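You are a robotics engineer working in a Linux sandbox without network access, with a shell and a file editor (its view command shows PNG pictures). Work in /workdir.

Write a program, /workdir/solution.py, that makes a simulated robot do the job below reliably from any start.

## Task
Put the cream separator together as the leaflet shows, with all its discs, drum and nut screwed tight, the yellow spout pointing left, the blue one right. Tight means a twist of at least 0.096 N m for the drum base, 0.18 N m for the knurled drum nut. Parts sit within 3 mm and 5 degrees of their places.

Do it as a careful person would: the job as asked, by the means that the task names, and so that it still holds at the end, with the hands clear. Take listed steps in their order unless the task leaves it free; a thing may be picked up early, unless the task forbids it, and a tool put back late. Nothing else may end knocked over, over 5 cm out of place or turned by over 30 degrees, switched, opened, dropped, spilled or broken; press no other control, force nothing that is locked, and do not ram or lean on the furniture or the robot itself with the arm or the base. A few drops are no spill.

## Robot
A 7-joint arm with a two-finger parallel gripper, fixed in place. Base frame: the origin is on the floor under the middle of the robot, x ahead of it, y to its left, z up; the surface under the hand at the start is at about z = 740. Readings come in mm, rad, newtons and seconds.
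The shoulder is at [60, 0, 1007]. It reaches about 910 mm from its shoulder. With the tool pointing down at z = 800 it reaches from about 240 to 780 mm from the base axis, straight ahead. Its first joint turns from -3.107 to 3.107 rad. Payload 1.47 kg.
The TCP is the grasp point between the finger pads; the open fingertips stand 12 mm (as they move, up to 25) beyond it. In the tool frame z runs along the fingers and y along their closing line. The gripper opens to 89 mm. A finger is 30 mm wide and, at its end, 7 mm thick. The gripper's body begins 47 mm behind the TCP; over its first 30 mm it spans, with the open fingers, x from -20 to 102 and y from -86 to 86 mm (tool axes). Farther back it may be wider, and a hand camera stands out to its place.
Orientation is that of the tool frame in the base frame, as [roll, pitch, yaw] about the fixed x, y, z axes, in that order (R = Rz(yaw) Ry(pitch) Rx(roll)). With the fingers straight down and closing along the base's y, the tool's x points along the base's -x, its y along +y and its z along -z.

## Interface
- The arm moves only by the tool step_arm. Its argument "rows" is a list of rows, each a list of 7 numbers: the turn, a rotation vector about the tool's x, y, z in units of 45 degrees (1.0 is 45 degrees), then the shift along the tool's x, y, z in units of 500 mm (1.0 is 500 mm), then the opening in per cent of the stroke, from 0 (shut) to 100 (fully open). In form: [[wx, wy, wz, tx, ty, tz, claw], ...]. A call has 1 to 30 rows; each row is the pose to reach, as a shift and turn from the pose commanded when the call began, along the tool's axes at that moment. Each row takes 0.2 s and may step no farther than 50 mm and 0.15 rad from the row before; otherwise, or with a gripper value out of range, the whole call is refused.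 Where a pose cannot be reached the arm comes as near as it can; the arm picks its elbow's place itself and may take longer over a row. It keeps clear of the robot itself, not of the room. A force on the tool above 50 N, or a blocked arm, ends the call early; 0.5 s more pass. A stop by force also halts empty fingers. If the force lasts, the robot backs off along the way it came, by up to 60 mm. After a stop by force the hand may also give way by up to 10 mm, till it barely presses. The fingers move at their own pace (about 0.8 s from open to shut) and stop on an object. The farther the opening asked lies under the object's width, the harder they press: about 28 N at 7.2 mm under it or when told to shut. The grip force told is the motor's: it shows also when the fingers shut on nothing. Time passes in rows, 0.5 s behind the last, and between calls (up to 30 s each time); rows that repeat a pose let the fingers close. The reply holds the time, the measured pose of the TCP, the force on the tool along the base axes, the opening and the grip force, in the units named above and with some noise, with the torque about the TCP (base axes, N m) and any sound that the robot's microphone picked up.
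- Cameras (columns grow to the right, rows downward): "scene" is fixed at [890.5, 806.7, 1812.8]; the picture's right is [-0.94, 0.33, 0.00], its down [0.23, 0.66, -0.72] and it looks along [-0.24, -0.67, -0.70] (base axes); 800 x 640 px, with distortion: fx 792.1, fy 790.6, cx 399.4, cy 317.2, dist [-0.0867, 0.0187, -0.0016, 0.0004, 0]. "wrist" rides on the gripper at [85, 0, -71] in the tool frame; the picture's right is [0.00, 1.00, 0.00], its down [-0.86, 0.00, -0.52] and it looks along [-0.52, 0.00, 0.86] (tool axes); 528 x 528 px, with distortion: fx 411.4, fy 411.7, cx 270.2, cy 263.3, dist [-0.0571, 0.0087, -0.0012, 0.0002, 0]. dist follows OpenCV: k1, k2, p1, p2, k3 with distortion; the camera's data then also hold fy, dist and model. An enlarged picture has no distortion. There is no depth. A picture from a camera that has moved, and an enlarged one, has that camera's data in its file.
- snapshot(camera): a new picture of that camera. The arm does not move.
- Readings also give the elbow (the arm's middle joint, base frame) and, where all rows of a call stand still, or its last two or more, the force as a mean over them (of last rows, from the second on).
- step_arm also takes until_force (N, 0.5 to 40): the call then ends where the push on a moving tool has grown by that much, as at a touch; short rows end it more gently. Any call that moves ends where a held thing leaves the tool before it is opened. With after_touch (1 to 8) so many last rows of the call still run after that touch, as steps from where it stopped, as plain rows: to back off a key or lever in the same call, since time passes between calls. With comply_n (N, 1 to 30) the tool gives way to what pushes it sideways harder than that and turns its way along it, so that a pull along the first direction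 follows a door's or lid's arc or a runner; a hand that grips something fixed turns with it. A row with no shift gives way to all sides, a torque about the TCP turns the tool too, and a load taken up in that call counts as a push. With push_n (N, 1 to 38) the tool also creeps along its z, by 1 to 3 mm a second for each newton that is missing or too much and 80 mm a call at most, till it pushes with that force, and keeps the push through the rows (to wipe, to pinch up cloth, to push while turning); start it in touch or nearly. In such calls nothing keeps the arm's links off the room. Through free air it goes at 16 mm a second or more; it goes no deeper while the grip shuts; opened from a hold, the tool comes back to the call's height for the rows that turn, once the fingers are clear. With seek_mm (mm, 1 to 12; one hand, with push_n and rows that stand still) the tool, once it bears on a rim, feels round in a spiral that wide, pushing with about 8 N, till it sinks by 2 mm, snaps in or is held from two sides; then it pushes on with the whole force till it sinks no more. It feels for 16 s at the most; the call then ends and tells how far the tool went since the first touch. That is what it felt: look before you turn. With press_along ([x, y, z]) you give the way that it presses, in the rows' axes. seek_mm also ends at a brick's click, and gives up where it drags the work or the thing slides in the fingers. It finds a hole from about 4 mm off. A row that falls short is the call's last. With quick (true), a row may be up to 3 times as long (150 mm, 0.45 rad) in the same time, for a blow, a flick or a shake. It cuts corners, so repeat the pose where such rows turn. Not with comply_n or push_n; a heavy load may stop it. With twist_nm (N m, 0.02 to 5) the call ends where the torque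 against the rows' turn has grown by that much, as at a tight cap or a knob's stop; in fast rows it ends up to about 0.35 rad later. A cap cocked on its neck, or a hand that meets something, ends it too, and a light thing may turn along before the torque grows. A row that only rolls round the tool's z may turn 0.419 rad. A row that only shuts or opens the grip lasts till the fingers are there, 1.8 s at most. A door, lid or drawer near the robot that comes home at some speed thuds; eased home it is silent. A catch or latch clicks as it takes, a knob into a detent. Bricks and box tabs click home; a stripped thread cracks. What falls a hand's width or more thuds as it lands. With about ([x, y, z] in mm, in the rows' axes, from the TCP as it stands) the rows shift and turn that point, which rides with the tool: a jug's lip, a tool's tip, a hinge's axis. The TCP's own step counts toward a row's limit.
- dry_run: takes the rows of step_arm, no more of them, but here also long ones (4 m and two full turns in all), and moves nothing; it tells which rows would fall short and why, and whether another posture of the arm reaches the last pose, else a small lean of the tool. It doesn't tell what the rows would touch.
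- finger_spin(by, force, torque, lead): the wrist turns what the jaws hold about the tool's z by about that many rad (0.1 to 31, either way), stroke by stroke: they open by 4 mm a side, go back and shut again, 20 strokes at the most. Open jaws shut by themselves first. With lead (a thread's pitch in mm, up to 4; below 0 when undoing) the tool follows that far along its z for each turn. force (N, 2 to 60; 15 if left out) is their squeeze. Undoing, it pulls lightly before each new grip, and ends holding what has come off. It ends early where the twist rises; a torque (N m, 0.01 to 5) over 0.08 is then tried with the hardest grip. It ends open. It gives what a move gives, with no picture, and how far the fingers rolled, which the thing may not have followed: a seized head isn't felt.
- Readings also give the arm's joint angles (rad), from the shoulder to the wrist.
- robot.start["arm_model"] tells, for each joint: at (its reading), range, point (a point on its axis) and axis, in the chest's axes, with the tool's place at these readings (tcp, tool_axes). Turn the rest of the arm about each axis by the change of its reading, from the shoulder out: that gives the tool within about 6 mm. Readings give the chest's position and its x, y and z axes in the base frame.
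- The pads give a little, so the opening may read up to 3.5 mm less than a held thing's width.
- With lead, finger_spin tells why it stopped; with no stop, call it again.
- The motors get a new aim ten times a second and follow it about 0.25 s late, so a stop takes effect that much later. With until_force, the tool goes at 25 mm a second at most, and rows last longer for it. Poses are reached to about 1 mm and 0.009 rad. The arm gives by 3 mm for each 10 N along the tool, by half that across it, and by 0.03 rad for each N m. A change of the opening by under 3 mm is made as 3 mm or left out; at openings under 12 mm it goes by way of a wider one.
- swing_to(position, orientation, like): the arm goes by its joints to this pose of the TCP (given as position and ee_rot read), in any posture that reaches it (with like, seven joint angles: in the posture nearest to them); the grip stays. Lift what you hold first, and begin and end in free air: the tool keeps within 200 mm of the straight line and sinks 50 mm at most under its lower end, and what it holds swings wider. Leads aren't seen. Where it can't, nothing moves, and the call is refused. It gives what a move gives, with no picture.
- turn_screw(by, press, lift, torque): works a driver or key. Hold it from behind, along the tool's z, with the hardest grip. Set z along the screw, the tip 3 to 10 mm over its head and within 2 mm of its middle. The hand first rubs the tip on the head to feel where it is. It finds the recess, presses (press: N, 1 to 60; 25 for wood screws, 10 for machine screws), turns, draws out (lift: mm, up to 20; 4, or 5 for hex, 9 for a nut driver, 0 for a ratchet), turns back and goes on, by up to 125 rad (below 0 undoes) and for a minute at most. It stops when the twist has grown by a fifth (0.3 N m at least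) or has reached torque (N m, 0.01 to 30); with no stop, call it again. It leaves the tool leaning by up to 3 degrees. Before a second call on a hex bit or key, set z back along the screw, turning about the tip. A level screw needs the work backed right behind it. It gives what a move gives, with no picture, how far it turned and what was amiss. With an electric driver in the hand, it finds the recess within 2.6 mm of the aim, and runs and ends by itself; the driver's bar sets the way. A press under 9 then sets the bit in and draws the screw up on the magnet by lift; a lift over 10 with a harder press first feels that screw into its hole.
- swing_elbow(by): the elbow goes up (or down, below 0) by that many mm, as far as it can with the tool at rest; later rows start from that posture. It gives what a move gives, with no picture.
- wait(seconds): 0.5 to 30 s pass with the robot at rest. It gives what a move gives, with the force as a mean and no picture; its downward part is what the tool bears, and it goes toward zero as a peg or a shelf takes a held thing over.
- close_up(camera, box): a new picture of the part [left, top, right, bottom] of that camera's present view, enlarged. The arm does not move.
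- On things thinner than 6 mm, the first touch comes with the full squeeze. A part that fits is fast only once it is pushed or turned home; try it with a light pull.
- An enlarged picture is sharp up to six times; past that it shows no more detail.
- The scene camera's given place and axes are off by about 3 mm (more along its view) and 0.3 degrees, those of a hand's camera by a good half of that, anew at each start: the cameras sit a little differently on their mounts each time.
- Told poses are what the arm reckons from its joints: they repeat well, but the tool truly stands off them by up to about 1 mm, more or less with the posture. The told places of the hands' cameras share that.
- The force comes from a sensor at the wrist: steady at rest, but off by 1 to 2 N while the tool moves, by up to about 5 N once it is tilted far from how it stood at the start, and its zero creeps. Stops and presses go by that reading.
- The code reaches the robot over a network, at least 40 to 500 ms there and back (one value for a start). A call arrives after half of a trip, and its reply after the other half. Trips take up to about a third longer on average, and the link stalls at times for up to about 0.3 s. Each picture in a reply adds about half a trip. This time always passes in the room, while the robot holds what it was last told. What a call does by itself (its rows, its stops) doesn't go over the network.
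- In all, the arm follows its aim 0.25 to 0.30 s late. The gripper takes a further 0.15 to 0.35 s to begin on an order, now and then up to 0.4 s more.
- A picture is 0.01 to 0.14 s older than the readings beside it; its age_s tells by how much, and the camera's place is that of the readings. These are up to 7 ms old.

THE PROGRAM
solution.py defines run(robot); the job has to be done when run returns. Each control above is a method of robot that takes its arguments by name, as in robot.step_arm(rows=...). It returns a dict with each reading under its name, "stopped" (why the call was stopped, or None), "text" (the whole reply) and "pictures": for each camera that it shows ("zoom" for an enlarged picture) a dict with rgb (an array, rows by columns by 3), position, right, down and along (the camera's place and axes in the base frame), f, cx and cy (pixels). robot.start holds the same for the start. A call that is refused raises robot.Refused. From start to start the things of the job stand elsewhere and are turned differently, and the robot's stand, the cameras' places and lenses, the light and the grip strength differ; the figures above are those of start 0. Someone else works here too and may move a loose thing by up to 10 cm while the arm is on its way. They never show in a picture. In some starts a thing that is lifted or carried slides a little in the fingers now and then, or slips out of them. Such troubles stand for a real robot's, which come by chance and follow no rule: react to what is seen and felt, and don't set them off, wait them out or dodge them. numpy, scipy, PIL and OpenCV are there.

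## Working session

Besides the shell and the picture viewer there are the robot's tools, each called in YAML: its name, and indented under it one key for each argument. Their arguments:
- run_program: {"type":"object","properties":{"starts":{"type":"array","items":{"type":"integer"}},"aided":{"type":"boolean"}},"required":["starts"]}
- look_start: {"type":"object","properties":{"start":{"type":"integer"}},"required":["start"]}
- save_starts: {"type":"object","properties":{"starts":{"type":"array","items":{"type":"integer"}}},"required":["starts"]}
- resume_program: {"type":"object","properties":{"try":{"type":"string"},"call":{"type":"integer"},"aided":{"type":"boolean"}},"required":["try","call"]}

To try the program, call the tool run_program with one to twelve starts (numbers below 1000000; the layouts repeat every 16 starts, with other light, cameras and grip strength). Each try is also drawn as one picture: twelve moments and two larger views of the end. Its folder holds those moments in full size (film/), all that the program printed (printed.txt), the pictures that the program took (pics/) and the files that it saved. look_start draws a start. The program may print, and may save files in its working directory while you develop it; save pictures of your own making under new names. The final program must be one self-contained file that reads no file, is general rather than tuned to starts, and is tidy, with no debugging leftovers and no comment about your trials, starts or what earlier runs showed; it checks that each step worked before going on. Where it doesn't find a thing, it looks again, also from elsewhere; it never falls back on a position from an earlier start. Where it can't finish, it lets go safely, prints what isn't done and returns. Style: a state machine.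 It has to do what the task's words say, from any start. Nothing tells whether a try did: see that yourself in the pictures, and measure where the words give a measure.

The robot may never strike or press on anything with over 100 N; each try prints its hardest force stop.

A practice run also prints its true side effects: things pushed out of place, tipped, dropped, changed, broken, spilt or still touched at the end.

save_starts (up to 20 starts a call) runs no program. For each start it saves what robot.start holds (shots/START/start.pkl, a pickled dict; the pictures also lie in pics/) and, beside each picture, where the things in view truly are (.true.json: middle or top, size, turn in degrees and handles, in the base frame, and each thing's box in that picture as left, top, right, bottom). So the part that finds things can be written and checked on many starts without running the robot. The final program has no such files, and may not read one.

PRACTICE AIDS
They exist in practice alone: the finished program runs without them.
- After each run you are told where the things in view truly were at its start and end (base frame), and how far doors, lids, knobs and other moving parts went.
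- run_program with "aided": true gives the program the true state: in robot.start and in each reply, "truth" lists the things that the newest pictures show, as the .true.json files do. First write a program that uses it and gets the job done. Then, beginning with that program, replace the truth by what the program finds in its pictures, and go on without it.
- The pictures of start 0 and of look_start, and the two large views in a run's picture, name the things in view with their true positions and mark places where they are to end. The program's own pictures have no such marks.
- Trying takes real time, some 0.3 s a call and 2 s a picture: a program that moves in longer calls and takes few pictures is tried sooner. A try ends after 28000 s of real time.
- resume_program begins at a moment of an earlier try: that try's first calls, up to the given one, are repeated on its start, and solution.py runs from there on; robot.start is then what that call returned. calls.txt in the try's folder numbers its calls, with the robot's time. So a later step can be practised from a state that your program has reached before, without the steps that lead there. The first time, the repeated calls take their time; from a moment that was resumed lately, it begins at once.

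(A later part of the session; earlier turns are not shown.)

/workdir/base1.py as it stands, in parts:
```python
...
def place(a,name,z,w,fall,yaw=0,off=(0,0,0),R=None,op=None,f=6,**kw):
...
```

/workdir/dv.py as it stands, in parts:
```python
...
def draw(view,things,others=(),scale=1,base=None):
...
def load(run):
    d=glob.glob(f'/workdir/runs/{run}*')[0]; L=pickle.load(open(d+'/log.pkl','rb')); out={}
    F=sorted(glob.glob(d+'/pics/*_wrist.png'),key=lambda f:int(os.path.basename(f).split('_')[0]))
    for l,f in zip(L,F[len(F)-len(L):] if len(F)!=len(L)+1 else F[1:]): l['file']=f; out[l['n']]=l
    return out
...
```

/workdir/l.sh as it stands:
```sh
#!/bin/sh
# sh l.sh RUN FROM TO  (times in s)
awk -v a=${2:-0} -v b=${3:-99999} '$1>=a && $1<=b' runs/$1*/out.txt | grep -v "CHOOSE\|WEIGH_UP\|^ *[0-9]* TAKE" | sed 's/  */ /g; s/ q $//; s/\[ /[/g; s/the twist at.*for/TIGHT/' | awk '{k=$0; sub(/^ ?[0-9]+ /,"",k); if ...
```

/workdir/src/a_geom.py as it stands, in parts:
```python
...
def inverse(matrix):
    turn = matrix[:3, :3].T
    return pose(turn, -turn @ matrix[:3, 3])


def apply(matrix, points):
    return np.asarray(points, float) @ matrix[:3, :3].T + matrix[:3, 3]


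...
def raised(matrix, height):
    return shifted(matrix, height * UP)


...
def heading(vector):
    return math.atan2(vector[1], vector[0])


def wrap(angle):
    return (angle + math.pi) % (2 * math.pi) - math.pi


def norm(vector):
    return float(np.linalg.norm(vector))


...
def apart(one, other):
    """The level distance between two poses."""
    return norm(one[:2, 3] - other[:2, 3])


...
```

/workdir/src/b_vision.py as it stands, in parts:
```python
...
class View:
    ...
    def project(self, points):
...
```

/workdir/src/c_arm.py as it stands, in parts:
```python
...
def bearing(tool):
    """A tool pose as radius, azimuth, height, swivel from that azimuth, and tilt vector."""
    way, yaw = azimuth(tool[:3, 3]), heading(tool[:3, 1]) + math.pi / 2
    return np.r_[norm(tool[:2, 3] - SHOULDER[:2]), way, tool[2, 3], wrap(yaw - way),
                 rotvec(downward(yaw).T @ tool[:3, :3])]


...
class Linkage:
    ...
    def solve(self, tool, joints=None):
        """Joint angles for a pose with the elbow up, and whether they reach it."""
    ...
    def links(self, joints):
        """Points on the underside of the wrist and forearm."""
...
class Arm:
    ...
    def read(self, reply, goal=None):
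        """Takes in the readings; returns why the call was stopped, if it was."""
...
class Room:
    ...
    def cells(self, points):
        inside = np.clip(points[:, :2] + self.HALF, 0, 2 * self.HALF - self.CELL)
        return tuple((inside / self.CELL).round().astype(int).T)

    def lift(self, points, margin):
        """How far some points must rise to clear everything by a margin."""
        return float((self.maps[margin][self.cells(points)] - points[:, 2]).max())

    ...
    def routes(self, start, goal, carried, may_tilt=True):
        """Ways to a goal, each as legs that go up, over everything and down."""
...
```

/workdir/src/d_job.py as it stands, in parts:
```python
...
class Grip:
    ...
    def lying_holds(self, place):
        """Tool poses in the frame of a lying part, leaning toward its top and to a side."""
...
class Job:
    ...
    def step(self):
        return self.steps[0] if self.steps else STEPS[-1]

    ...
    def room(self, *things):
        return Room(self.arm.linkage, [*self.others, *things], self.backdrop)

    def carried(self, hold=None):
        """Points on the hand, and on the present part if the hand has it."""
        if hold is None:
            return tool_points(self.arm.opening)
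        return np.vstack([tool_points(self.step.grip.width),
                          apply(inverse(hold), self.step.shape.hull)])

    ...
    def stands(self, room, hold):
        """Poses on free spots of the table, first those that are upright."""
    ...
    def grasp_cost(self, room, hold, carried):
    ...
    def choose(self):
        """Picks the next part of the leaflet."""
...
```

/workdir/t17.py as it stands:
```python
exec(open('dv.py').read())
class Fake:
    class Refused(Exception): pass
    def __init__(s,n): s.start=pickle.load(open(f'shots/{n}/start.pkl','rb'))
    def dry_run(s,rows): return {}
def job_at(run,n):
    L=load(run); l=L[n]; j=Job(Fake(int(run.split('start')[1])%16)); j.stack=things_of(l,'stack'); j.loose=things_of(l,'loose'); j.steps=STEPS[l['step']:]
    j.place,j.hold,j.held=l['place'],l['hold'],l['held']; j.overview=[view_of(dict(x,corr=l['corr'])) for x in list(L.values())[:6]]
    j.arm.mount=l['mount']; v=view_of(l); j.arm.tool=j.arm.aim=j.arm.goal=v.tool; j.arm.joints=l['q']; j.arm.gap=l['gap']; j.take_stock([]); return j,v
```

run_program:
  starts: [2,3,6,7,8,9,10,11]
  aided: true

```text
start 2: the program ran to its end; ended at 1338 s after 728 calls; force stops 0; side effects: none; picture: runs/024_start2/film.png
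truly, at the start (base frame, mm): rubber ring middle [425.0, -114.0, 752.0], turned -95.0 degrees; disc cone middle [546.0, 159.0, 773.0], turned -58.0 degrees; separator disc middle [422.0, 308.0, 752.0], turned 21.0 degrees; separator disc middle [428.0, 417.0, 752.0], turned -15.0 degrees; separator disc middle [405.0, 533.0, 752.0], turned 69.0 degrees; separator disc middle [516.0, 319.0, 752.0], turned -82.0 degrees; separator disc middle [556.0, 439.0, 752.0], turned -112.0 degrees; separator disc middle [594.0, 590.0, 752.0], turned 59.0 degrees; separator disc middle [640.0, 193.0, 752.0], turned 1.0 degrees; brass disc middle [656.0, 379.0, 758.0], turned -161.0 degrees; drum cover middle [426.0, -13.0, 778.0], turned 13.0 degrees; milk spout middle [588.0, -162.0, 764.0], turned -95.0 degrees; cream spout middle [769.0, -204.0, 760.0], turned -95.0 degrees; float chamber middle [460.0, -462.0, 767.0], turned -170.0 degrees; float middle [432.0, -321.0, 754.0], turned -108.0 degrees; separator bowl middle [844.0, 309.0, 791.0], turned -171.0 degrees
truly, at the end (base frame, mm): milk spout middle [599.0, 0.0, 869.0], turned -90.0 degrees; cream spout middle [599.0, 80.0, 907.0], turned 90.0 degrees; float chamber middle [598.0, 40.0, 948.0], turned -125.0 degrees; separator bowl middle [599.0, 39.0, 1019.0], turned 97.0 degrees; milk tap middle [599.0, 39.0, 1036.0], turned -60.0 degrees
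yellow spout: stopped in row 7: the held thing left the tool; the commanded pose is now the measured one
yellow spout: it is not in the fingers
The separator is put together.

start 3: the program ran to its end; ended at 1270 s after 706 calls; force stops 0; side effects: none; picture: runs/024_start3/film.png
truly, at the start (base frame, mm): rubber ring middle [390.0, -117.0, 752.0], turned -90.0 degrees; disc cone middle [380.0, 132.0, 773.0], turned 163.0 degrees; separator disc middle [333.0, 317.0, 752.0], turned 163.0 degrees; separator disc middle [332.0, 402.0, 752.0], turned 91.0 degrees; separator disc middle [376.0, 507.0, 752.0], turned 18.0 degrees; separator disc middle [499.0, 167.0, 752.0], turned -121.0 degrees; separator disc middle [435.0, 306.0, 752.0], turned 37.0 degrees; separator disc middle [500.0, 500.0, 752.0], turned 17.0 degrees; separator disc middle [553.0, 267.0, 752.0], turned -97.0 degrees; brass disc middle [540.0, 384.0, 758.0], turned -93.0 degrees; drum cover middle [688.0, 80.0, 778.0], turned 163.0 degrees; milk spout middle [536.0, -246.0, 764.0], turned -87.0 degrees; cream spout middle [707.0, -234.0, 760.0], turned -92.0 degrees; float chamber middle [440.0, -473.0, 767.0], turned -163.0 degrees; float middle [357.0, -299.0, 754.0], turned -100.0 degrees; separator bowl middle [753.0, 320.0, 791.0], turned 43.0 degrees
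truly, at the end (base frame, mm): milk spout middle [550.0, 0.0, 869.0], turned -89.0 degrees; cream spout middle [549.0, 80.0, 907.0], turned 90.0 degrees; float chamber middle [548.0, 40.0, 948.0], turned -118.0 degrees; separator bowl middle [548.0, 40.0, 1019.0], turned 14.0 degrees; milk tap middle [549.0, 40.0, 1036.0], turned -60.0 degrees
The separator is put together.

start 6: the program ran to its end; ended at 1264 s after 737 calls; force stops 0; side effects: none; picture: runs/024_start6/film.png
truly, at the start (base frame, mm): rubber ring middle [341.0, -167.0, 752.0], turned -91.0 degrees; disc cone middle [283.0, 39.0, 773.0], turned -101.0 degrees; separator disc middle [314.0, 157.0, 752.0], turned -51.0 degrees; separator disc middle [303.0, 288.0, 752.0], turned -11.0 degrees; separator disc middle [305.0, 389.0, 752.0], turned -80.0 degrees; separator disc middle [418.0, 257.0, 752.0], turned -82.0 degrees; separator disc middle [417.0, 351.0, 752.0], turned 26.0 degrees; separator disc middle [467.0, 464.0, 752.0], turned -122.0 degrees; separator disc middle [596.0, 132.0, 752.0], turned -116.0 degrees; brass disc middle [553.0, 357.0, 758.0], turned 28.0 degrees; drum cover middle [326.0, -71.0, 778.0], turned -84.0 degrees; milk spout middle [473.0, -223.0, 764.0], turned -95.0 degrees; cream spout middle [653.0, -319.0, 760.0], turned -94.0 degrees; float chamber middle [425.0, -459.0, 767.0], turned -154.0 degrees; float middle [265.0, -427.0, 754.0], turned 150.0 degrees; separator bowl middle [794.0, 174.0, 791.0], turned -144.0 degrees
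truly, at the end (base frame, mm): milk spout middle [498.0, -50.0, 869.0], turned -90.0 degrees; cream spout middle [499.0, 30.0, 907.0], turned 90.0 degrees; float chamber middle [498.0, -10.0, 948.0], turned -109.0 degrees; separator bowl middle [498.0, -10.0, 1019.0], turned -176.0 degrees; milk tap middle [499.0, -10.0, 1036.0], turned -45.0 degrees
steel disc: it does not sit in its place
steel disc: it is no longer where it was seen
The separator is put together.

start 7: the program ran to its end; ended at 1238 s after 691 calls; force stops 0; side effects: none; picture: runs/024_start7/film.png
truly, at the start (base frame, mm): rubber ring middle [370.0, -116.0, 752.0], turned -92.0 degrees; disc cone middle [378.0, 90.0, 773.0], turned -90.0 degrees; separator disc middle [343.0, 268.0, 752.0], turned -88.0 degrees; separator disc middle [325.0, 370.0, 752.0], turned 23.0 degrees; separator disc middle [349.0, 502.0, 752.0], turned -95.0 degrees; separator disc middle [455.0, 284.0, 752.0], turned -87.0 degrees; separator disc middle [442.0, 414.0, 752.0], turned 165.0 degrees; separator disc middle [605.0, 580.0, 752.0], turned 34.0 degrees; separator disc middle [563.0, 182.0, 752.0], turned -163.0 degrees; brass disc middle [557.0, 403.0, 758.0], turned 167.0 degrees; drum cover middle [353.0, -5.0, 778.0], turned 153.0 degrees; milk spout middle [529.0, -179.0, 764.0], turned -108.0 degrees; cream spout middle [729.0, -121.0, 760.0], turned 101.0 degrees; float chamber middle [361.0, -508.0, 767.0], turned 86.0 degrees; float middle [393.0, -351.0, 754.0], turned -86.0 degrees; separator bowl middle [762.0, 289.0, 791.0], turned 73.0 degrees
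truly, at the end (base frame, mm): milk spout middle [549.0, 0.0, 869.0], turned -91.0 degrees; cream spout middle [549.0, 80.0, 907.0], turned 89.0 degrees; float chamber middle [548.0, 41.0, 948.0], turned 146.0 degrees; separator bowl middle [548.0, 40.0, 1019.0], turned 72.0 degrees; milk tap middle [549.0, 40.0, 1036.0], turned -60.0 degrees
drum nut: it is no longer where it was seen
The separator is put together.

start 8: the program ran to its end; ended at 548 s after 277 calls; force stops 0; side effects: none; picture: runs/024_start8/film.png
truly, at the start (base frame, mm): rubber ring middle [376.0, -73.0, 752.0], turned -92.0 degrees; disc cone middle [369.0, 250.0, 773.0], turned 3.0 degrees; separator disc middle [370.0, 356.0, 752.0], turned -90.0 degrees; separator disc middle [346.0, 486.0, 752.0], turned -128.0 degrees; separator disc middle [344.0, 634.0, 752.0], turned -126.0 degrees; separator disc middle [452.0, 323.0, 752.0], turned -82.0 degrees; separator disc middle [451.0, 419.0, 752.0], turned -95.0 degrees; separator disc middle [478.0, 577.0, 752.0], turned 27.0 degrees; separator disc middle [581.0, 337.0, 752.0], turned -71.0 degrees; brass disc middle [648.0, 467.0, 758.0], turned 56.0 degrees; drum cover middle [357.0, 38.0, 778.0], turned -27.0 degrees; milk spout middle [524.0, -173.0, 764.0], turned -89.0 degrees; cream spout middle [709.0, -137.0, 760.0], turned -104.0 degrees; float chamber middle [423.0, -422.0, 767.0], turned 167.0 degrees; float middle [400.0, -242.0, 754.0], turned -177.0 degrees; separator bowl middle [742.0, 299.0, 791.0], turned -92.0 degrees
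truly, at the end (base frame, mm): rubber ring middle [376.0, -73.0, 752.0], turned -92.0 degrees; disc cone middle [369.0, 250.0, 773.0], turned 3.0 degrees; separator disc middle [370.0, 356.0, 752.0], turned -90.0 degrees; separator disc middle [346.0, 486.0, 752.0], turned -128.0 degrees; separator disc middle [344.0, 634.0, 752.0], turned -126.0 degrees; separator disc middle [452.0, 323.0, 752.0], turned -82.0 degrees; separator disc middle [451.0, 419.0, 752.0], turned -95.0 degrees; separator disc middle [478.0, 577.0, 752.0], turned 27.0 degrees; separator disc middle [581.0, 337.0, 752.0], turned -71.0 degrees; brass disc middle [648.0, 467.0, 758.0], turned 56.0 degrees; drum cover middle [357.0, 38.0, 778.0], turned -27.0 degrees; milk spout middle [524.0, -173.0, 764.0], turned -89.0 degrees; cream spout middle [709.0, -137.0, 760.0], turned -104.0 degrees; float chamber middle [423.0, -422.0, 767.0], turned 167.0 degrees; float middle [400.0, -242.0, 754.0], turned -177.0 degrees; separator bowl middle [742.0, 299.0, 791.0], turned -92.0 degrees
drum base: the hand finds no room to take it
drum base: the hand finds no room to take it
drum base: the hand finds no room to take it
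drum base: the hand finds no room to take it
drum base: the hand finds no room to take it
drum base: the hand finds no room to take it
drum base: the hand finds no room to take it
drum base: the hand finds no room to take it
drum base: the hand finds no room to take it
Not done: drum base, rubber ring, disc cone, steel disc, steel disc, steel disc, steel disc, steel disc, steel disc, steel disc, brass disc, drum cover, drum nut, blue spout, yellow spout, float chamber, float, bowl, milk tap

start 9: the program ran to its end; ended at 1435 s after 789 calls; force stops 0; side effects: none; picture: runs/024_start9/film.png
truly, at the start (base frame, mm): rubber ring middle [349.0, -159.0, 748.0], turned -101.0 degrees; disc cone middle [624.0, 106.0, 773.0], turned -84.0 degrees; separator disc middle [411.0, 243.0, 752.0], turned -90.0 degrees; separator disc middle [347.0, 335.0, 752.0], turned -84.0 degrees; separator disc middle [348.0, 458.0, 752.0], turned 45.0 degrees; separator disc middle [530.0, 246.0, 752.0], turned -174.0 degrees; separator disc middle [460.0, 334.0, 752.0], turned -100.0 degrees; separator disc middle [516.0, 430.0, 752.0], turned -170.0 degrees; separator disc middle [622.0, 210.0, 752.0], turned -9.0 degrees; brass disc middle [637.0, 333.0, 758.0], turned 97.0 degrees; drum cover middle [387.0, -48.0, 778.0], turned 64.0 degrees; milk spout middle [537.0, -282.0, 764.0], turned -87.0 degrees; cream spout middle [709.0, -265.0, 760.0], turned -96.0 degrees; float chamber middle [444.0, -513.0, 767.0], turned 49.0 degrees; float middle [411.0, -364.0, 754.0], turned 66.0 degrees; separator bowl middle [845.0, 210.0, 791.0], turned 92.0 degrees
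truly, at the end (base frame, mm): milk spout middle [547.0, -50.0, 869.0], turned -93.0 degrees; cream spout middle [549.0, 29.0, 907.0], turned 89.0 degrees; float chamber middle [548.0, -10.0, 948.0], turned 109.0 degrees; separator bowl middle [549.0, -10.0, 1019.0], turned 121.0 degrees; milk tap middle [549.0, -11.0, 1036.0], turned -45.0 degrees
steel disc: it is no longer where it was seen
steel disc: it does not sit in its place
steel disc: it does not sit in its place
yellow spout: it does not sit in its place
The separator is put together.

start 10: the program ran to its end; ended at 1221 s after 717 calls; force stops 0; side effects: none; picture: runs/024_start10/film.png
truly, at the start (base frame, mm): rubber ring middle [341.0, -223.0, 752.0], turned -85.0 degrees; disc cone middle [505.0, 113.0, 773.0], turned 88.0 degrees; separator disc middle [371.0, 115.0, 752.0], turned -98.0 degrees; separator disc middle [312.0, 249.0, 752.0], turned 63.0 degrees; separator disc middle [357.0, 381.0, 752.0], turned -90.0 degrees; separator disc middle [408.0, 198.0, 752.0], turned -90.0 degrees; separator disc middle [505.0, 326.0, 752.0], turned 166.0 degrees; separator disc middle [321.0, 493.0, 752.0], turned 73.0 degrees; separator disc middle [501.0, 213.0, 752.0], turned -4.0 degrees; brass disc middle [601.0, 324.0, 758.0], turned 135.0 degrees; drum cover middle [303.0, -117.0, 778.0], turned -84.0 degrees; milk spout middle [477.0, -322.0, 764.0], turned -90.0 degrees; cream spout middle [676.0, -167.0, 760.0], turned 88.0 degrees; float chamber middle [420.0, -610.0, 767.0], turned -12.0 degrees; float middle [321.0, -407.0, 754.0], turned -89.0 degrees; separator bowl middle [665.0, 74.0, 791.0], turned -95.0 degrees
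truly, at the end (base frame, mm): milk spout middle [499.0, -101.0, 869.0], turned -89.0 degrees; cream spout middle [501.0, -21.0, 907.0], turned 87.0 degrees; float chamber middle [499.0, -60.0, 948.0], turned 33.0 degrees; separator bowl middle [498.0, -61.0, 1019.0], turned -109.0 degrees; milk tap middle [499.0, -60.0, 1036.0], turned -60.0 degrees
bowl: it is no longer where it was seen
The separator is put together.

start 11: the program ran to its end; ended at 1323 s after 675 calls; force stops 0; side effects: none; picture: runs/024_start11/film.png
truly, at the start (base frame, mm): rubber ring middle [357.0, -45.0, 742.0], turned -121.0 degrees; disc cone middle [449.0, 153.0, 773.0], turned -70.0 degrees; separator disc middle [343.0, 275.0, 752.0], turned -71.0 degrees; separator disc middle [358.0, 392.0, 752.0], turned 22.0 degrees; separator disc middle [432.0, 593.0, 752.0], turned -24.0 degrees; separator disc middle [544.0, 175.0, 752.0], turned -100.0 degrees; separator disc middle [459.0, 278.0, 752.0], turned -95.0 degrees; separator disc middle [465.0, 395.0, 752.0], turned -2.0 degrees; separator disc middle [546.0, 264.0, 752.0], turned -100.0 degrees; brass disc middle [575.0, 436.0, 758.0], turned -40.0 degrees; drum cover middle [674.0, 94.0, 778.0], turned 77.0 degrees; milk spout middle [526.0, -206.0, 764.0], turned -99.0 degrees; cream spout middle [699.0, -192.0, 760.0], turned -95.0 degrees; float chamber middle [402.0, -458.0, 767.0], turned 72.0 degrees; float middle [351.0, 67.0, 754.0], turned -151.0 degrees; separator bowl middle [776.0, 349.0, 791.0], turned 138.0 degrees
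truly, at the end (base frame, mm): milk spout middle [548.0, 1.0, 869.0], turned -89.0 degrees; cream spout middle [548.0, 81.0, 907.0], turned 90.0 degrees; float chamber middle [548.0, 40.0, 948.0], turned 132.0 degrees; separator bowl middle [548.0, 40.0, 1019.0], turned 154.0 degrees; milk tap middle [548.0, 40.0, 1036.0], turned -60.0 degrees
The separator is put together.
```

```bash
cd /workdir; cat > t19.py <<'E'
# python3 t19.py RUN N : why does the plan fail
exec(open('t17.py').read())
run=sys.argv[1]; L=load(run); n=min(L,key=lambda k:abs(k-int(sys.argv[2]))); j,v=job_at(run,n)
if not any(s is j.step.shape for s,_ in j.loose): j.loose.append((j.step.shape,j.place))
j.arm.joints=np.ones(7); j.choose(); j.arm.opening=j.step.grip.opening
shape,grip=j.step.shape,j.step.grip; room,full=j.room(),j.room((shape,j.place)); carried=j.carried()
print([(s.name,p[:2,3].round()) for s,p in j.others if apart(p,j.place)<220], j.place[:3,3], j.place[:3,2])
for cost,hold in grip.lying_holds(j.place):
    tool=j.place@hold; c=j.grasp_cost(room,hold,carried); q,ok=j.arm.linkage.solve(tool); links=j.arm.linkage.links(q)
    P=apply(tool,carried); bad=P[room.maps[1][room.cells(P)]>P[:,2]]
    o=[np.round(bearing(tool)[[0,3,4,5]],1),round(cost+c,1),ok,'q5 %.1f'%q[5],'links %.0f hand %.0f'%(room.lift(links,1),room.lift(P,1)),apply(inverse(tool),bad[:1]).round()]
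    if c<99:
        hover,over=j.hover(tool),j.over(tool)
        o+=[any(full.routes(j.arm.aim,hover,carried)),any(full.routes(hover,over,carried))]
        S=list(j.stands(room,hold)); o+=[len(S),sum(any(room.routes(raised(tool,30),raised(s@hold,30),j.carried(hold),False)) for s in S)]
    if c<99 or os.environ.get('ALL'): print(*o)
v=max(j.overview,key=lambda v:-norm(v.project(j.place[:3,3])-264)); cv2.imwrite('v/a.png',draw(v,[(shape,j.place)]+j.others,(),1.5))
E
rm v/a.png; ALL=1 python3 t19.py 024_start8 70 | cut -c1-200 | awk 'NR==1 || NR%3==2'
```

```text
[('housing', array([548.,  90.])), ('disc cone', array([370., 250.])), ('steel disc', array([452., 420.])), ('steel disc', array([454., 323.])), ('steel disc', array([370., 357.])), ('steel disc', arr
[461.8   0.6  -0.    0.8] inf True q5 0.5 links -94 hand 101 [[-26.  21. -47.]]
[460.1  -2.6   0.1  -0.8] inf True q5 0.5 links -85 hand 100 [[-26. -36. -74.]]
[458.1   0.5  -0.3   0.8] inf False q5 0.5 links -85 hand 93 [[-26.  36. -47.]]
[466.   -2.4  -0.3  -0.8] inf True q5 0.8 links -128 hand 100 [[-26. -50. -47.]]
[463.2   0.6  -0.1   0.6] inf True q5 0.2 links -120 hand 100 [[-26.  36. -60.]]
[466.5  -2.5  -0.1  -0.6] inf True q5 0.5 links -141 hand 100 [[-26.  -7. -73.]]
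[468.9   0.7   0.3   0.6] inf True q5 0.7 links -96 hand 100 [[ -26.    7. -100.]]
[468.5  -2.5  -0.   -0.4] inf True q5 0.2 links -123 hand 103 [[-26. -36. -60.]]
[470.    0.7   0.1   0.4] inf True q5 0.4 links -105 hand 100 [[-26.   7. -87.]]
[465.2  -2.6   0.3  -0.4] inf True q5 -0.2 links -128 hand 94 [[-26. -50. -47.]]
[472.5   0.6  -0.    0.2] inf True q5 0.3 links -119 hand 103 [[-26.  21. -87.]]
[471.3  -2.6   0.1  -0.2] inf True q5 0.2 links -173 hand 101 [[-13. -50. -47.]]
[469.7   0.5  -0.3   0.2] inf True q5 0.1 links -148 hand 94 [[ -0.  50. -60.]]
[475.8  -2.4  -0.3  -0.2] inf True q5 0.7 links -107 hand 101 [[-26. -50. -47.]]
[475.8   0.6  -0.1   0. ] inf True q5 0.5 links -223 hand 101 [[-26.  36. -74.]]
[477.7  -2.5  -0.1  -0. ] inf True q5 0.7 links -118 hand 102 [[-13. -50. -87.]]
[479.4   0.7   0.3   0. ] inf True q5 0.9 links -113 hand 102 [[-26.   7. -47.]]
```

View /workdir/v/a.png

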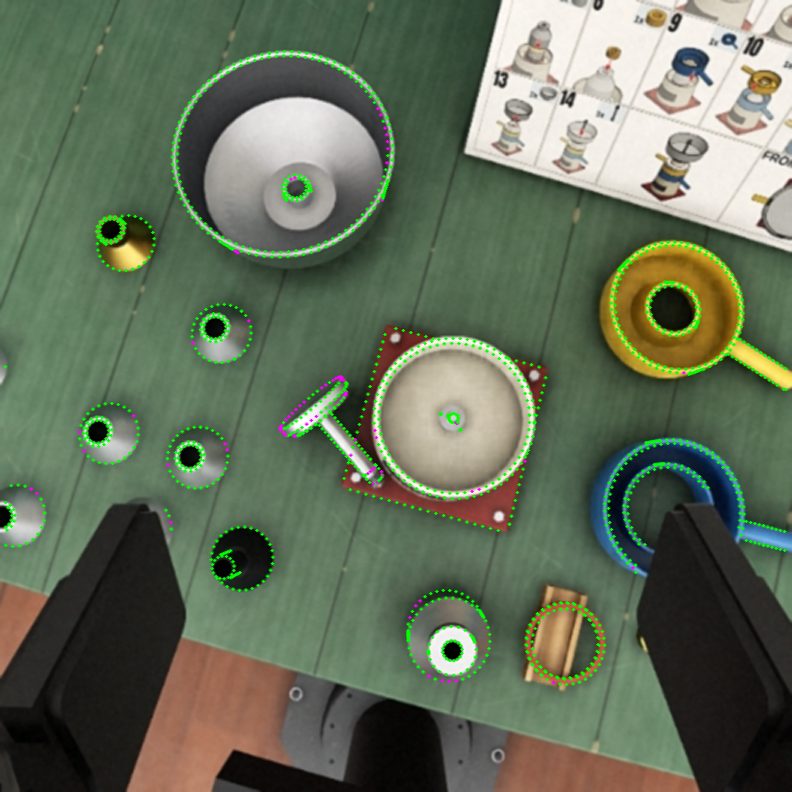

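```bash
cd /workdir && cat > t25.py <<'E'
# true spout yaws against the program's, picture by picture
exec(open('dv.py').read())
for run in sys.argv[1:]:
    L=pickle.load(open(glob.glob(f'runs/{run}*')[0]+'/log.pkl','rb')); o=[]
    for l in L:
        if l['step'] in (13,14,15,18) and l['state'] not in('search',):
            T={t['name'][:4]:t for t in l['truth'] if 'spout' in t['name']}
            if l['step']<15:
                t=T.get('milk' if l['step']==13 else 'crea'); p=l['tool']@inverse(l['hold']) if l['held'] else l['place']
                if t and l['state']!='take': o.append('%s:%s %d(%+.1f)%s'%(t['name'][0],l['state'][:3],t['yaw'],math.degrees(wrap(math.radians(t['yaw'])-heading(p[:3,0]))),' b%d'%T['milk']['yaw'] if l['step']==14 and l['state']=='check' else ''))
            elif l['state']=='check': o.append('end '+' '.join('%d'%t['yaw'] for t in T.values()))
    print(run[-2:],'H %.1f'%math.degrees(heading(L[-1]['stack'][0][1][:3,0])),' | '.join(o))
E
python3 t25.py 024_start2 024_start3 024_start6 024_start7 024_start9 024_start10 024_start11; a=$(grep -m1 "PUT_ON yellow" runs/024_start9/out.txt | awk '{print $1}'); sh l.sh 024_start9 $((a+1)) $((a+75)) 100 | grep -v "grip"
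```

```text
t2 H -0.2 m:app -95(+0.3) | m:wei -95(+0.1) | m:put -90(+0.4) | m:che -90(+0.2) | c:app -95(+0.5) | c:wei -94(+1.0) | c:app -94(-0.2) | c:wei -94(-0.6) | c:put 90(+0.3) | c:che 90(+0.2) b-90 | end -90 90 | end -90 90
t3 H 0.0 m:app -87(+0.3) | m:wei -86(+1.2) | m:put -89(+1.0) | m:che -89(+1.0) | c:app -92(+0.4) | c:wei -93(-0.6) | c:put 90(-0.0) | c:che 90(-0.0) b-89 | end -89 90 | end -89 90
t6 H -0.0 m:app -95(+0.2) | m:wei -95(+0.3) | m:put -90(+0.3) | m:che -90(+0.0) | c:app -94(+0.5) | c:wei -94(+0.3) | c:put 90(+0.0) | c:che 90(+0.0) b-90 | end -90 90 | end -90 90
t7 H -0.2 m:app -108(-0.1) | m:wei -108(-0.1) | m:put -91(-0.9) | m:che -91(-0.8) | c:app 101(-0.1) | c:wei 100(-1.0) | c:put 89(-0.6) | c:che 89(-0.8) b-91 | end -91 89 | end -91 89
t9 H -0.2 m:app -87(+0.2) | m:wei -86(+1.1) | m:put -93(-2.9) | m:che -93(-2.8) | c:app -96(+0.2) | c:wei -96(-0.1) | c:put 90(+0.2) | c:che 86(-3.8) b-93 | c:che 86(-3.8) b-93 | c:app 86(+0.2) | c:wei 86(+0.3) | c:put 90(+0.5) | c:che 90(+0.2) b-93 | end -93 89 | end -93 89
10 H 0.1 m:app -90(+0.3) | m:wei -89(+1.1) | m:put -89(+0.6) | m:che -89(+0.9) | c:app 88(+0.3) | c:wei 88(+0.2) | c:put 87(-3.1) | c:che 87(-3.1) b-89 | end -89 87 | end -89 87
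11 H -0.1 m:app -99(-0.2) | m:wei -98(+0.6) | m:put -89(+1.0) | m:che -89(+1.1) | c:app -95(+0.1) | c:wei -95(-0.1) | c:put 91(+1.3) | c:che 90(+0.1) b-89 | end -89 90 | end -89 90
 1178 fit #616 spout s0.88 v0.48 d[0.1 0. -0.1] lean 0.2 rot 0.2 
 1178 fit #616 spout s0.72 v0.29 d[1.1 0.7 -0.2] lean 0.0 rot 0.0 true [-2.9 -39.5 -0.3] tilt 0
 1178 stack shift [1.1 0.7 -0.2]
 1182 lower free z 158.7 F [0.1 -0.5 -0.1]
 1186 lower free z 146.3 F [-0.2 -0.8 3.8]
 1189 CHECK yellow spout #622
 1196 fit #626 spout s0.68 v0.16 d[1.7 0.2 -41.6] lean 0.0 rot 180.0 true [-3.5 -39. -0.2] tilt 0
 1196 stack shift [1.7 0.2 -0.3]
 1196 fit #626 spout s0.92 v0.91 d[1.7 -0. 0. ] lean 0.1 rot 4.3 
 1196 fit #626 spout s0.92 v0.90 d[1.9 0.1 0.3] lean 0.1 rot 4.3 
 1202 fit #630 spout s0.58 v0.11 d[1.1 -0. -40.9] lean 0.0 rot 180.0 true [-2.9 -38.8 -0.9] tilt 0
 1202 stack shift [0. -0. 0.]
 1202 fit #630 spout s0.88 v0.86 d[2.1 0.3 0.4] lean 0.1 rot 4.0 
 1202 fit #630 spout s0.86 v0.86 d[2. 0.5 0.8] lean 0.2 rot 3.9 
 1202 APPROACH yellow spout #630
 1202 plan r 492 swivel 0.08 tilt 0.00
 1211 fit #635 spout s0.93 v0.95 d[0.1 -0.3 -0.2] lean 0.1 rot 0.1 
 1216 fit #639 spout s0.85 v0.55 d[-0.1 -0.6 -0.2] lean 0.1 rot 0.2 
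 1219 lower free z 147.1 F [0.3 0. 0.9]
 1221 fit #643 spout s0.82 v0.36 d[-0.2 -0.5 -0.7] lean 0.1 rot 0.2 
 1226 fit #647 spout s0.83 v0.37 d[-0.1 -0.8 -1. ] lean 0.4 rot 0.4 
 1226 PUT_ON yellow spout #647
 1230 fit #651 spout s0.86 v0.37 d[0.2 -0.2 0. ] lean 0.5 rot 0.2 
 1230 fit #651 spout s0.82 v0.34 d[1.3 -0.7 -0.4] lean 0.0 rot 0.0 true [-3.2 -38.1 -0.1] tilt 0
 1230 stack shift [1.3 -0.7 -0.4]
 1234 lower free z 158.3 F [0.1 -0.4 -0.3]
 1238 lower free z 146.1 F [-0.8 0.1 4. ]
 1242 CHECK yellow spout #657
```

```bash
cd /workdir && wc -l src/*.py && cat build.sh && cat src/a_geom.py
```

```text
  363 src/a_geom.py
  391 src/b_vision.py
  336 src/c_arm.py
  717 src/d_job.py
 1807 total
#!/bin/sh
# sh build.sh            -> final build ; sh build.sh dev [STOP_AT] -> with spy
cat src/[a-z]_*.py > solution.py
if [ "$1" = dev ]; then
  echo "STOP_AT = ${2:-99}" >> solution.py
  echo "STATES = '$(sed -n '/-- the states/,$p' src/d_job.py | grep -o '^    def [a-z_]*(self)' | sed 's/    def //; s/(self)//' | tr '\n' ' ')'" >> solution.py
  cat dev.py >> solution.py
fi
python3 -m py_compile solution.py
"""Puts a cream separator together.

The hand camera finds the parts and measures each one on the table, in the
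fingers and on the stack by fitting its outline to the picture.  A state
machine takes the parts in the leaflet's order and checks every step.
Lengths are in mm, angles in rad, and a pose is a 4 x 4 matrix.
"""
import itertools
import math
from collections import Counter

import cv2
import numpy as np
from scipy.optimize import least_squares
from scipy.spatial.transform import Rotation

UP = np.array([0.0, 0.0, 1.0])


# ---------------------------------------------------------------- poses

def pose(turn=None, place=(0, 0, 0)):
    matrix = np.eye(4)
    if turn is not None:
        matrix[:3, :3] = turn
    matrix[:3, 3] = place
    return matrix


def inverse(matrix):
    turn = matrix[:3, :3].T
    return pose(turn, -turn @ matrix[:3, 3])


def apply(matrix, points):
    return np.asarray(points, float) @ matrix[:3, :3].T + matrix[:3, 3]


def rot(vector):
    return cv2.Rodrigues(np.array(vector, float))[0]


def rotvec(turn):
    return Rotation.from_matrix(turn).as_rotvec()


def shifted(matrix, shift):
    return pose(matrix[:3, :3], matrix[:3, 3] + shift)


def raised(matrix, height):
    return shifted(matrix, height * UP)


def turned(matrix, vector, about):
    """The pose after a turn, given in base axes, about a point."""
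    turn = rot(vector)
    return pose(turn @ matrix[:3, :3], about + turn @ (matrix[:3, 3] - about))


def between(one, other, share):
    """The pose a share of the way from one pose to another."""
    step = inverse(one) @ other
    return one @ pose(rot(share * rotvec(step[:3, :3])), share * step[:3, 3])


def differ(one, other, distance, angle):
    """Whether two poses are more than a distance or an angle apart."""
    step = inverse(one) @ other
    return norm(step[:3, 3]) > distance or norm(rotvec(step[:3, :3])) > angle


def level(angle):
    return np.array([math.cos(angle), math.sin(angle), 0.0])


def heading(vector):
    return math.atan2(vector[1], vector[0])


def wrap(angle):
    return (angle + math.pi) % (2 * math.pi) - math.pi


def norm(vector):
    return float(np.linalg.norm(vector))


def unit(vectors):
    length = np.linalg.norm(vectors, axis=-1, keepdims=True)
    return vectors / np.maximum(length, 1e-9)


def lean(matrix):
    """How far a pose's z axis is from upright."""
    return math.acos(np.clip(matrix[2, 2], -1, 1))


def righting(matrix):
    """The shortest turn that stands a pose's z axis upright."""
    return unit(np.cross(matrix[:3, 2], UP)) * lean(matrix)


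def apart(one, other):
    """The level distance between two poses."""
    return norm(one[:2, 3] - other[:2, 3])


def downward(yaw, tilt=0.0):
    """Tool axes: fingers down, camera toward yaw, fingers tilted that way."""
    return rot(yaw * UP) @ np.diag([1.0, -1.0, -1.0]) @ rot([0, tilt, 0])


# ---------------------------------------------------------------- the gripper

STROKE = 89.0
FINGER_HALF_WIDTH = 15.0


def finger_reach(gap):
    """How far the fingertips stand beyond the TCP at an opening."""
    return math.sqrt(55.0 ** 2 - (gap / 2 - 9) ** 2) - 29.1


def finger_boxes(gap):
    """The fingers and their links as boxes (low, high) in the tool frame."""
    tip, half = finger_reach(gap), gap / 2
    right = [((-15, half, tip - 42), (15, half + 7, tip)),
             ((-9, half, tip - 46), (9, half + 13, tip - 7)),
             ((-15, half * 0.5, -47), (15, half + 21, tip - 38)),
             ((-8, half, -66), (8, half * 0.75 + 52, tip - 50 - gap * 0.1))]
    left = [((a[0], -b[1], a[2]), (b[0], -a[1], b[2])) for a, b in right]
    return np.array(right + left, float)


HAND_BOXES = np.array([((-26, -50, -100), (26, 50, -47)),
                       ((-37, -50, -165), (37, 50, -100)),
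                       ((-55, -18, -124), (-30, 18, -82)),
                       ((74, -13, -101), (107, 13, -66)),
                       ((30, -6, -132), (80, 6, -90)),
                       ((-40, -53, -230), (40, 53, -165))], float)


def box_points(boxes, spacing):
    """Points on the faces of boxes."""
    points = []
    for low, high in boxes:
        ticks = [np.linspace(a, b, int((b - a) / spacing) + 2) for a, b in zip(low, high)]
        block = np.array(list(itertools.product(*ticks)))
        points.append(block[((block == low) | (block == high)).any(1)])
    return np.vstack(points)


HAND_POINTS = box_points(HAND_BOXES, 15.0)


# ---------------------------------------------------------------- the parts

def ray_spans(origins, rays, low, high):
    """Where rays enter and leave a box, as fractions of their length."""
    rays = np.where(np.abs(rays) < 1e-9, 1e-9, rays)
    one, other = (low - origins) / rays, (high - origins) / rays
    return np.minimum(one, other).max(-1), np.maximum(one, other).min(-1)


class Solid:
    """A turned shape.  Its section runs anticlockwise through (r, z) points;
    a third number marks a corner that shows as a sharp circle."""

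    CELL = 0.5

    def __init__(self, section, colour, place=None):
        self.section = np.array([point[:2] for point in section], float)
        self.circles = [point[:2] for point in section if len(point) > 2]
        self.colour = colour
        self.place = pose() if place is None else place
        self.radius, self.top = self.section.max(0)
        size = (int(self.top / self.CELL) + 8, int(self.radius / self.CELL) + 8)
        filled = np.zeros(size, np.uint8)
        corners = (self.section / self.CELL + [0, 3]) * 8
        cv2.fillPoly(filled, [corners.round().astype(np.int32)], 1, shift=3)
        self.core = cv2.erode(filled, np.ones((3, 3), np.uint8)) > 0

    def sides(self):
        """The faces as (one end, other end, outward normal) in (r, z)."""
        for one, other in zip(self.section, np.roll(self.section, -1, 0)):
            if one[0] > 0 or other[0] > 0:
                along = unit(other - one)
                yield one, other, np.array([along[1], -along[0]])

    def outline(self, eye, spacing):
        """Points and tangents of the lines that show from a viewpoint."""
        points, tangents = [], []
        for radius, height in self.circles:
            count = int(np.clip(2 * math.pi * radius / spacing, 16, 90))
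            angle = np.arange(count) * 2 * math.pi / count
            cos, sin = np.cos(angle), np.sin(angle)
            points.append(np.c_[radius * cos, radius * sin, 0 * cos + height])
            tangents.append(np.c_[-sin, cos, 0 * cos])
        distance = max(norm(eye[:2]), 1e-6)
        for one, other, normal in self.sides():
            length = norm(other - one)
            if normal[0] < 0.2 or length < 6:
                continue
            cosine = (normal @ one - normal[1] * eye[2]) / (normal[0] * distance)
            if abs(cosine) > 0.98:
                continue
            share = np.linspace(0.1, 0.9, int(length / spacing) + 2)[:, None]
            for sign in (1, -1):
                out = level(heading(eye) + sign * math.acos(cosine))
                start, end = (out * r + UP * z for r, z in (one, other))
                points.append(start + share * (end - start))
                tangents.append(0 * share + unit(end - start))
        return np.vstack(points), np.vstack(tangents)

    def surface(self, spacing):
        """Points all over the surface, with their outward normals."""
        points, normals = [], []
        for one, other, normal in self.sides():
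            rings = int(norm(other - one) / spacing + 0.8)
            for ring in range(rings):
                radius, height = one + (other - one) * (ring + 0.5) / rings
                count = max(6, int(2 * math.pi * radius / spacing))
                angle = np.arange(count) * 2 * math.pi / count
                out = np.c_[np.cos(angle), np.sin(angle), 0 * angle]
                points.append(out * radius + UP * height)
                normals.append(out * normal[0] + UP * normal[1])
        return np.vstack(points), np.vstack(normals)

    def hides(self, points, eye):
        """Which points, in this shape's frame, it hides from a viewpoint."""
        rays = eye - points
        high = np.array([self.radius, self.radius, self.top])
        enter, leave = ray_spans(points, rays, high * [-1, -1, 0], high)
        enter = np.maximum(enter, 1.2 / np.linalg.norm(rays, axis=1))
        hidden = enter < np.minimum(leave, 1)
        share = np.linspace(enter[hidden], leave[hidden], 56).T[..., None]
        walk = points[hidden, None] + share * rays[hidden, None]
        column = np.hypot(walk[..., 0], walk[..., 1]) / self.CELL + 0.5
        row = walk[..., 2] / self.CELL + 3.5
        column = np.minimum(column.astype(int), self.core.shape[1] - 1)
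        row = np.clip(row.astype(int), 0, self.core.shape[0] - 1)
        hidden[hidden] = self.core[row, column].any(1)
        return hidden


class Shape:
    """A part: solids and straight edges, with z up from its underside.

    marks: level rings (inner r, outer r, z, colour) that give it away from above.
    foot: the points of a plate or holder that stands on the table with it.
    stand: the height of its underside over the table, and by how much that and
    its tilt may differ.
    rolls: the two circles (r, z) that bear it when it lies on its side.
    """

    def __init__(self, name, solids, marks, lines=(), foot=None, stand=(0, 0.5, 0.003),
                 rolls=None):
        self.name, self.solids, self.marks = name, solids, marks
        self.lines, self.stand, self.rolls = lines, stand, rolls
        self.radius, self.top = solids[0].radius, solids[0].top
        self.pipe = solids[1] if len(solids) > 1 else None
        self.keyed = bool(self.pipe or lines)
        self.body = Shape(name, solids[:1], marks) if self.keyed else self
        self.hull, self.cloud = (
            np.vstack([apply(solid.place, solid.surface(spacing)[0]) for solid in solids])
            for spacing in (max(5.0, self.radius / 5), 2.0))
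        if foot is not None:
            self.cloud = np.vstack([self.cloud, foot])

    def lying(self, middle, yaw):
        """Its pose on its side, about a point of the table, the top toward yaw."""
        (low_r, low_z), (high_r, high_z) = self.rolls
        droop = math.atan2(low_r - high_r, high_z - low_z)
        height = low_r * math.cos(droop) + low_z * math.sin(droop)
        return pose(rot(yaw * UP) @ rot([0, math.pi / 2 + droop, 0]),
                    middle + height * UP - 0.3 * self.top * level(yaw))


def slab(half, height):
    return box_points([((-half, -half, height - 1), (half, half, height))], 2.0)


def spout(name, colour, top, collar, collar_top, collar_foot):
    pan = Solid([(collar_foot - 3.6, 2), (58, 0), (62, 0), (62, 6), (66, 6),
                 (66, top, 1), (62.4, top, 1), (62.4, 12), (collar_foot, 8),
                 (collar, collar_top, 1), (collar - 3.5, collar_top, 1)], colour)
    pipe = Solid([(0, 0), (9, 0), (9, 79, 1), (0, 79)], colour,
                 pose(rot([0, 1.712, 0]), (66, 0, 22.4)))
    return Shape(name, [pan, pipe], [(42, 66, top - 8, colour), (70, 76, top, "table")])


def disc(name, colour, top):
    section = [(27.9, 0), (30.8, 0, 1), (14.45, 23.4), (14.45, top, 1), (11.25, top, 1),
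               (11.25, 23.4)]
    if top == 23.4:
        del section[5], section[2]
    shade = "bright" if colour == "steel" else colour
    return Shape(name, [Solid(section, colour)],
                 [(0, 9, top, "dark"), (12, 15, top, shade), (16, 28, 11, colour)])


PLATE_EDGES = [apply(pose(rot(k * math.pi / 2 * UP)), [(84, -75, 8), (84, 75, 8)])
               for k in range(4)]

HOUSING = Shape(
    "housing",
    [Solid([(0, 8), (72.6, 8), (66.7, 80), (66.7, 111.4, 1), (62.4, 111.4, 1), (62.4, 79),
            (11, 79), (11, 90), (5, 90), (5, 101.3), (3.9, 102.4, 1), (0, 102.4)], "steel")],
    [(62, 67, 111.4, "bright"), (20, 55, 85, "steel"), (78, 96, 8, "red")],
    lines=PLATE_EDGES, foot=slab(84, 12.5))
BASE = Shape(
    "drum base",
    [Solid([(0, 0), (37.9, 0, 1), (37.9, 7.7, 1), (32.4, 7.7), (32.4, 13.3, 1), (30.7, 14.5, 1),
            (8, 14.5), (7.9, 87.6, 1), (7.8, 98.6), (6.3, 100.4, 1), (0, 100.4)], "steel")],
    [(10, 30, 14.7, "bright"), (0, 6, 100, "bright"), (42, 48, 0, "table")],
    rolls=((38, 8), (7.8, 98.6)))
RING = Shape(
    "rubber ring",
    [Solid([(32.7, 0, 1), (37.6, 0, 1), (37.6, 4, 1), (32.6, 4, 1)], "red")],
    [(33.5, 37.5, 9, "red"), (42, 47, 9, "table")],
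    stand=(6, 6, 0.15))
CONE = Shape(
    "disc cone",
    [Solid([(8.3, 0), (30.7, 0, 1), (14.4, 23.4), (11.1, 23.4), (11.1, 64), (9.9, 65.3, 1),
            (8.3, 65.3)], "dark")],
    [(0, 29, 4, "dark"), (0, 9, 60, "dark"), (35, 41, 0, "table")],
    rolls=((30.8, 0), (11.1, 64)))
DISC = disc("steel disc", "steel", 23.4)
BRASS = disc("brass disc", "gold", 35.1)
COVER = Shape(
    "drum cover",
    [Solid([(34.5, 0), (37.3, 0, 1), (37.3, 38.6, 1), (20.4, 62.2), (20.4, 76, 1),
            (8.3, 76, 1), (8.3, 73), (17, 73), (17, 61), (34.5, 37)], "steel")],
    [(0, 6, 76, "dark"), (10, 19, 76, "bright"), (22, 36, 50, "steel")])
NUT = Shape(
    "drum nut",
    [Solid([(8.1, 0), (16.5, 0, 1), (16.5, 12.6, 1), (8.1, 12.6, 1)], "gold")],
    [(0, 6, 12.7, "dark"), (9, 15, 12.7, "gold"), (21, 27, 0, "table")])
BLUE = spout("blue spout", "blue", 48.2, 43.8, 36.5, 43.8)
YELLOW = spout("yellow spout", "gold", 40.2, 27.2, 30.6, 35)
CHAMBER = Shape(
    "float chamber",
    [Solid([(58, 0), (62, 0), (62, 6), (66.2, 6), (66.2, 9.5, 1), (58, 9.5), (58, 17.7, 1),
            (37.2, 17.7), (37.2, 53.2, 1), (33.6, 53.2, 1), (33.6, 17.7), (3.5, 17.7),
            (3.5, 14), (58, 14)], "steel")],
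    [(39, 65, 15, "bright"), (0, 37, 40, "steel"), (71, 78, 0, "table")])
FLOAT = Shape(
    "float",
    [Solid([(0, 0), (24.8, 0), (27.7, 2.9, 1), (27.7, 8.9, 1), (24.8, 12), (6.6, 12), (6.6, 27),
            (5.4, 27.7, 1), (0, 27.7)], "red")],
    [(0, 26, 12, "red"), (32, 38, 0, "table")])
BOWL = Shape(
    "bowl",
    [Solid([(10.7, 0), (32.5, 0), (33, 6.5), (91, 46), (99.9, 102.8, 1), (95.5, 102.8, 1),
            (87, 48), (31, 11), (13.8, 11), (13.8, 30.4, 1), (10.7, 30.4, 1)], "steel")],
    [(96, 101, 102.3, "bright"), (30, 85, 50, "steel"), (106, 114, 102.3, "table")])
TAP = Shape(
    "milk tap",
    [Solid([(0, 0), (8.6, 0, 1), (9.1, 22.8, 1), (5, 25), (5, 101), (10.9, 103, 1),
            (10.9, 119, 1), (8, 122, 1), (0, 122)], "dark")],
    [(0, 9, 122, "dark"), (0, 4, 70, "dark"), (13, 23, 24.5, "gold")],
    foot=slab(30, 22.5), stand=(2.1, 1, 0.003), rolls=((8.6, 0), (10.9, 103)))
```

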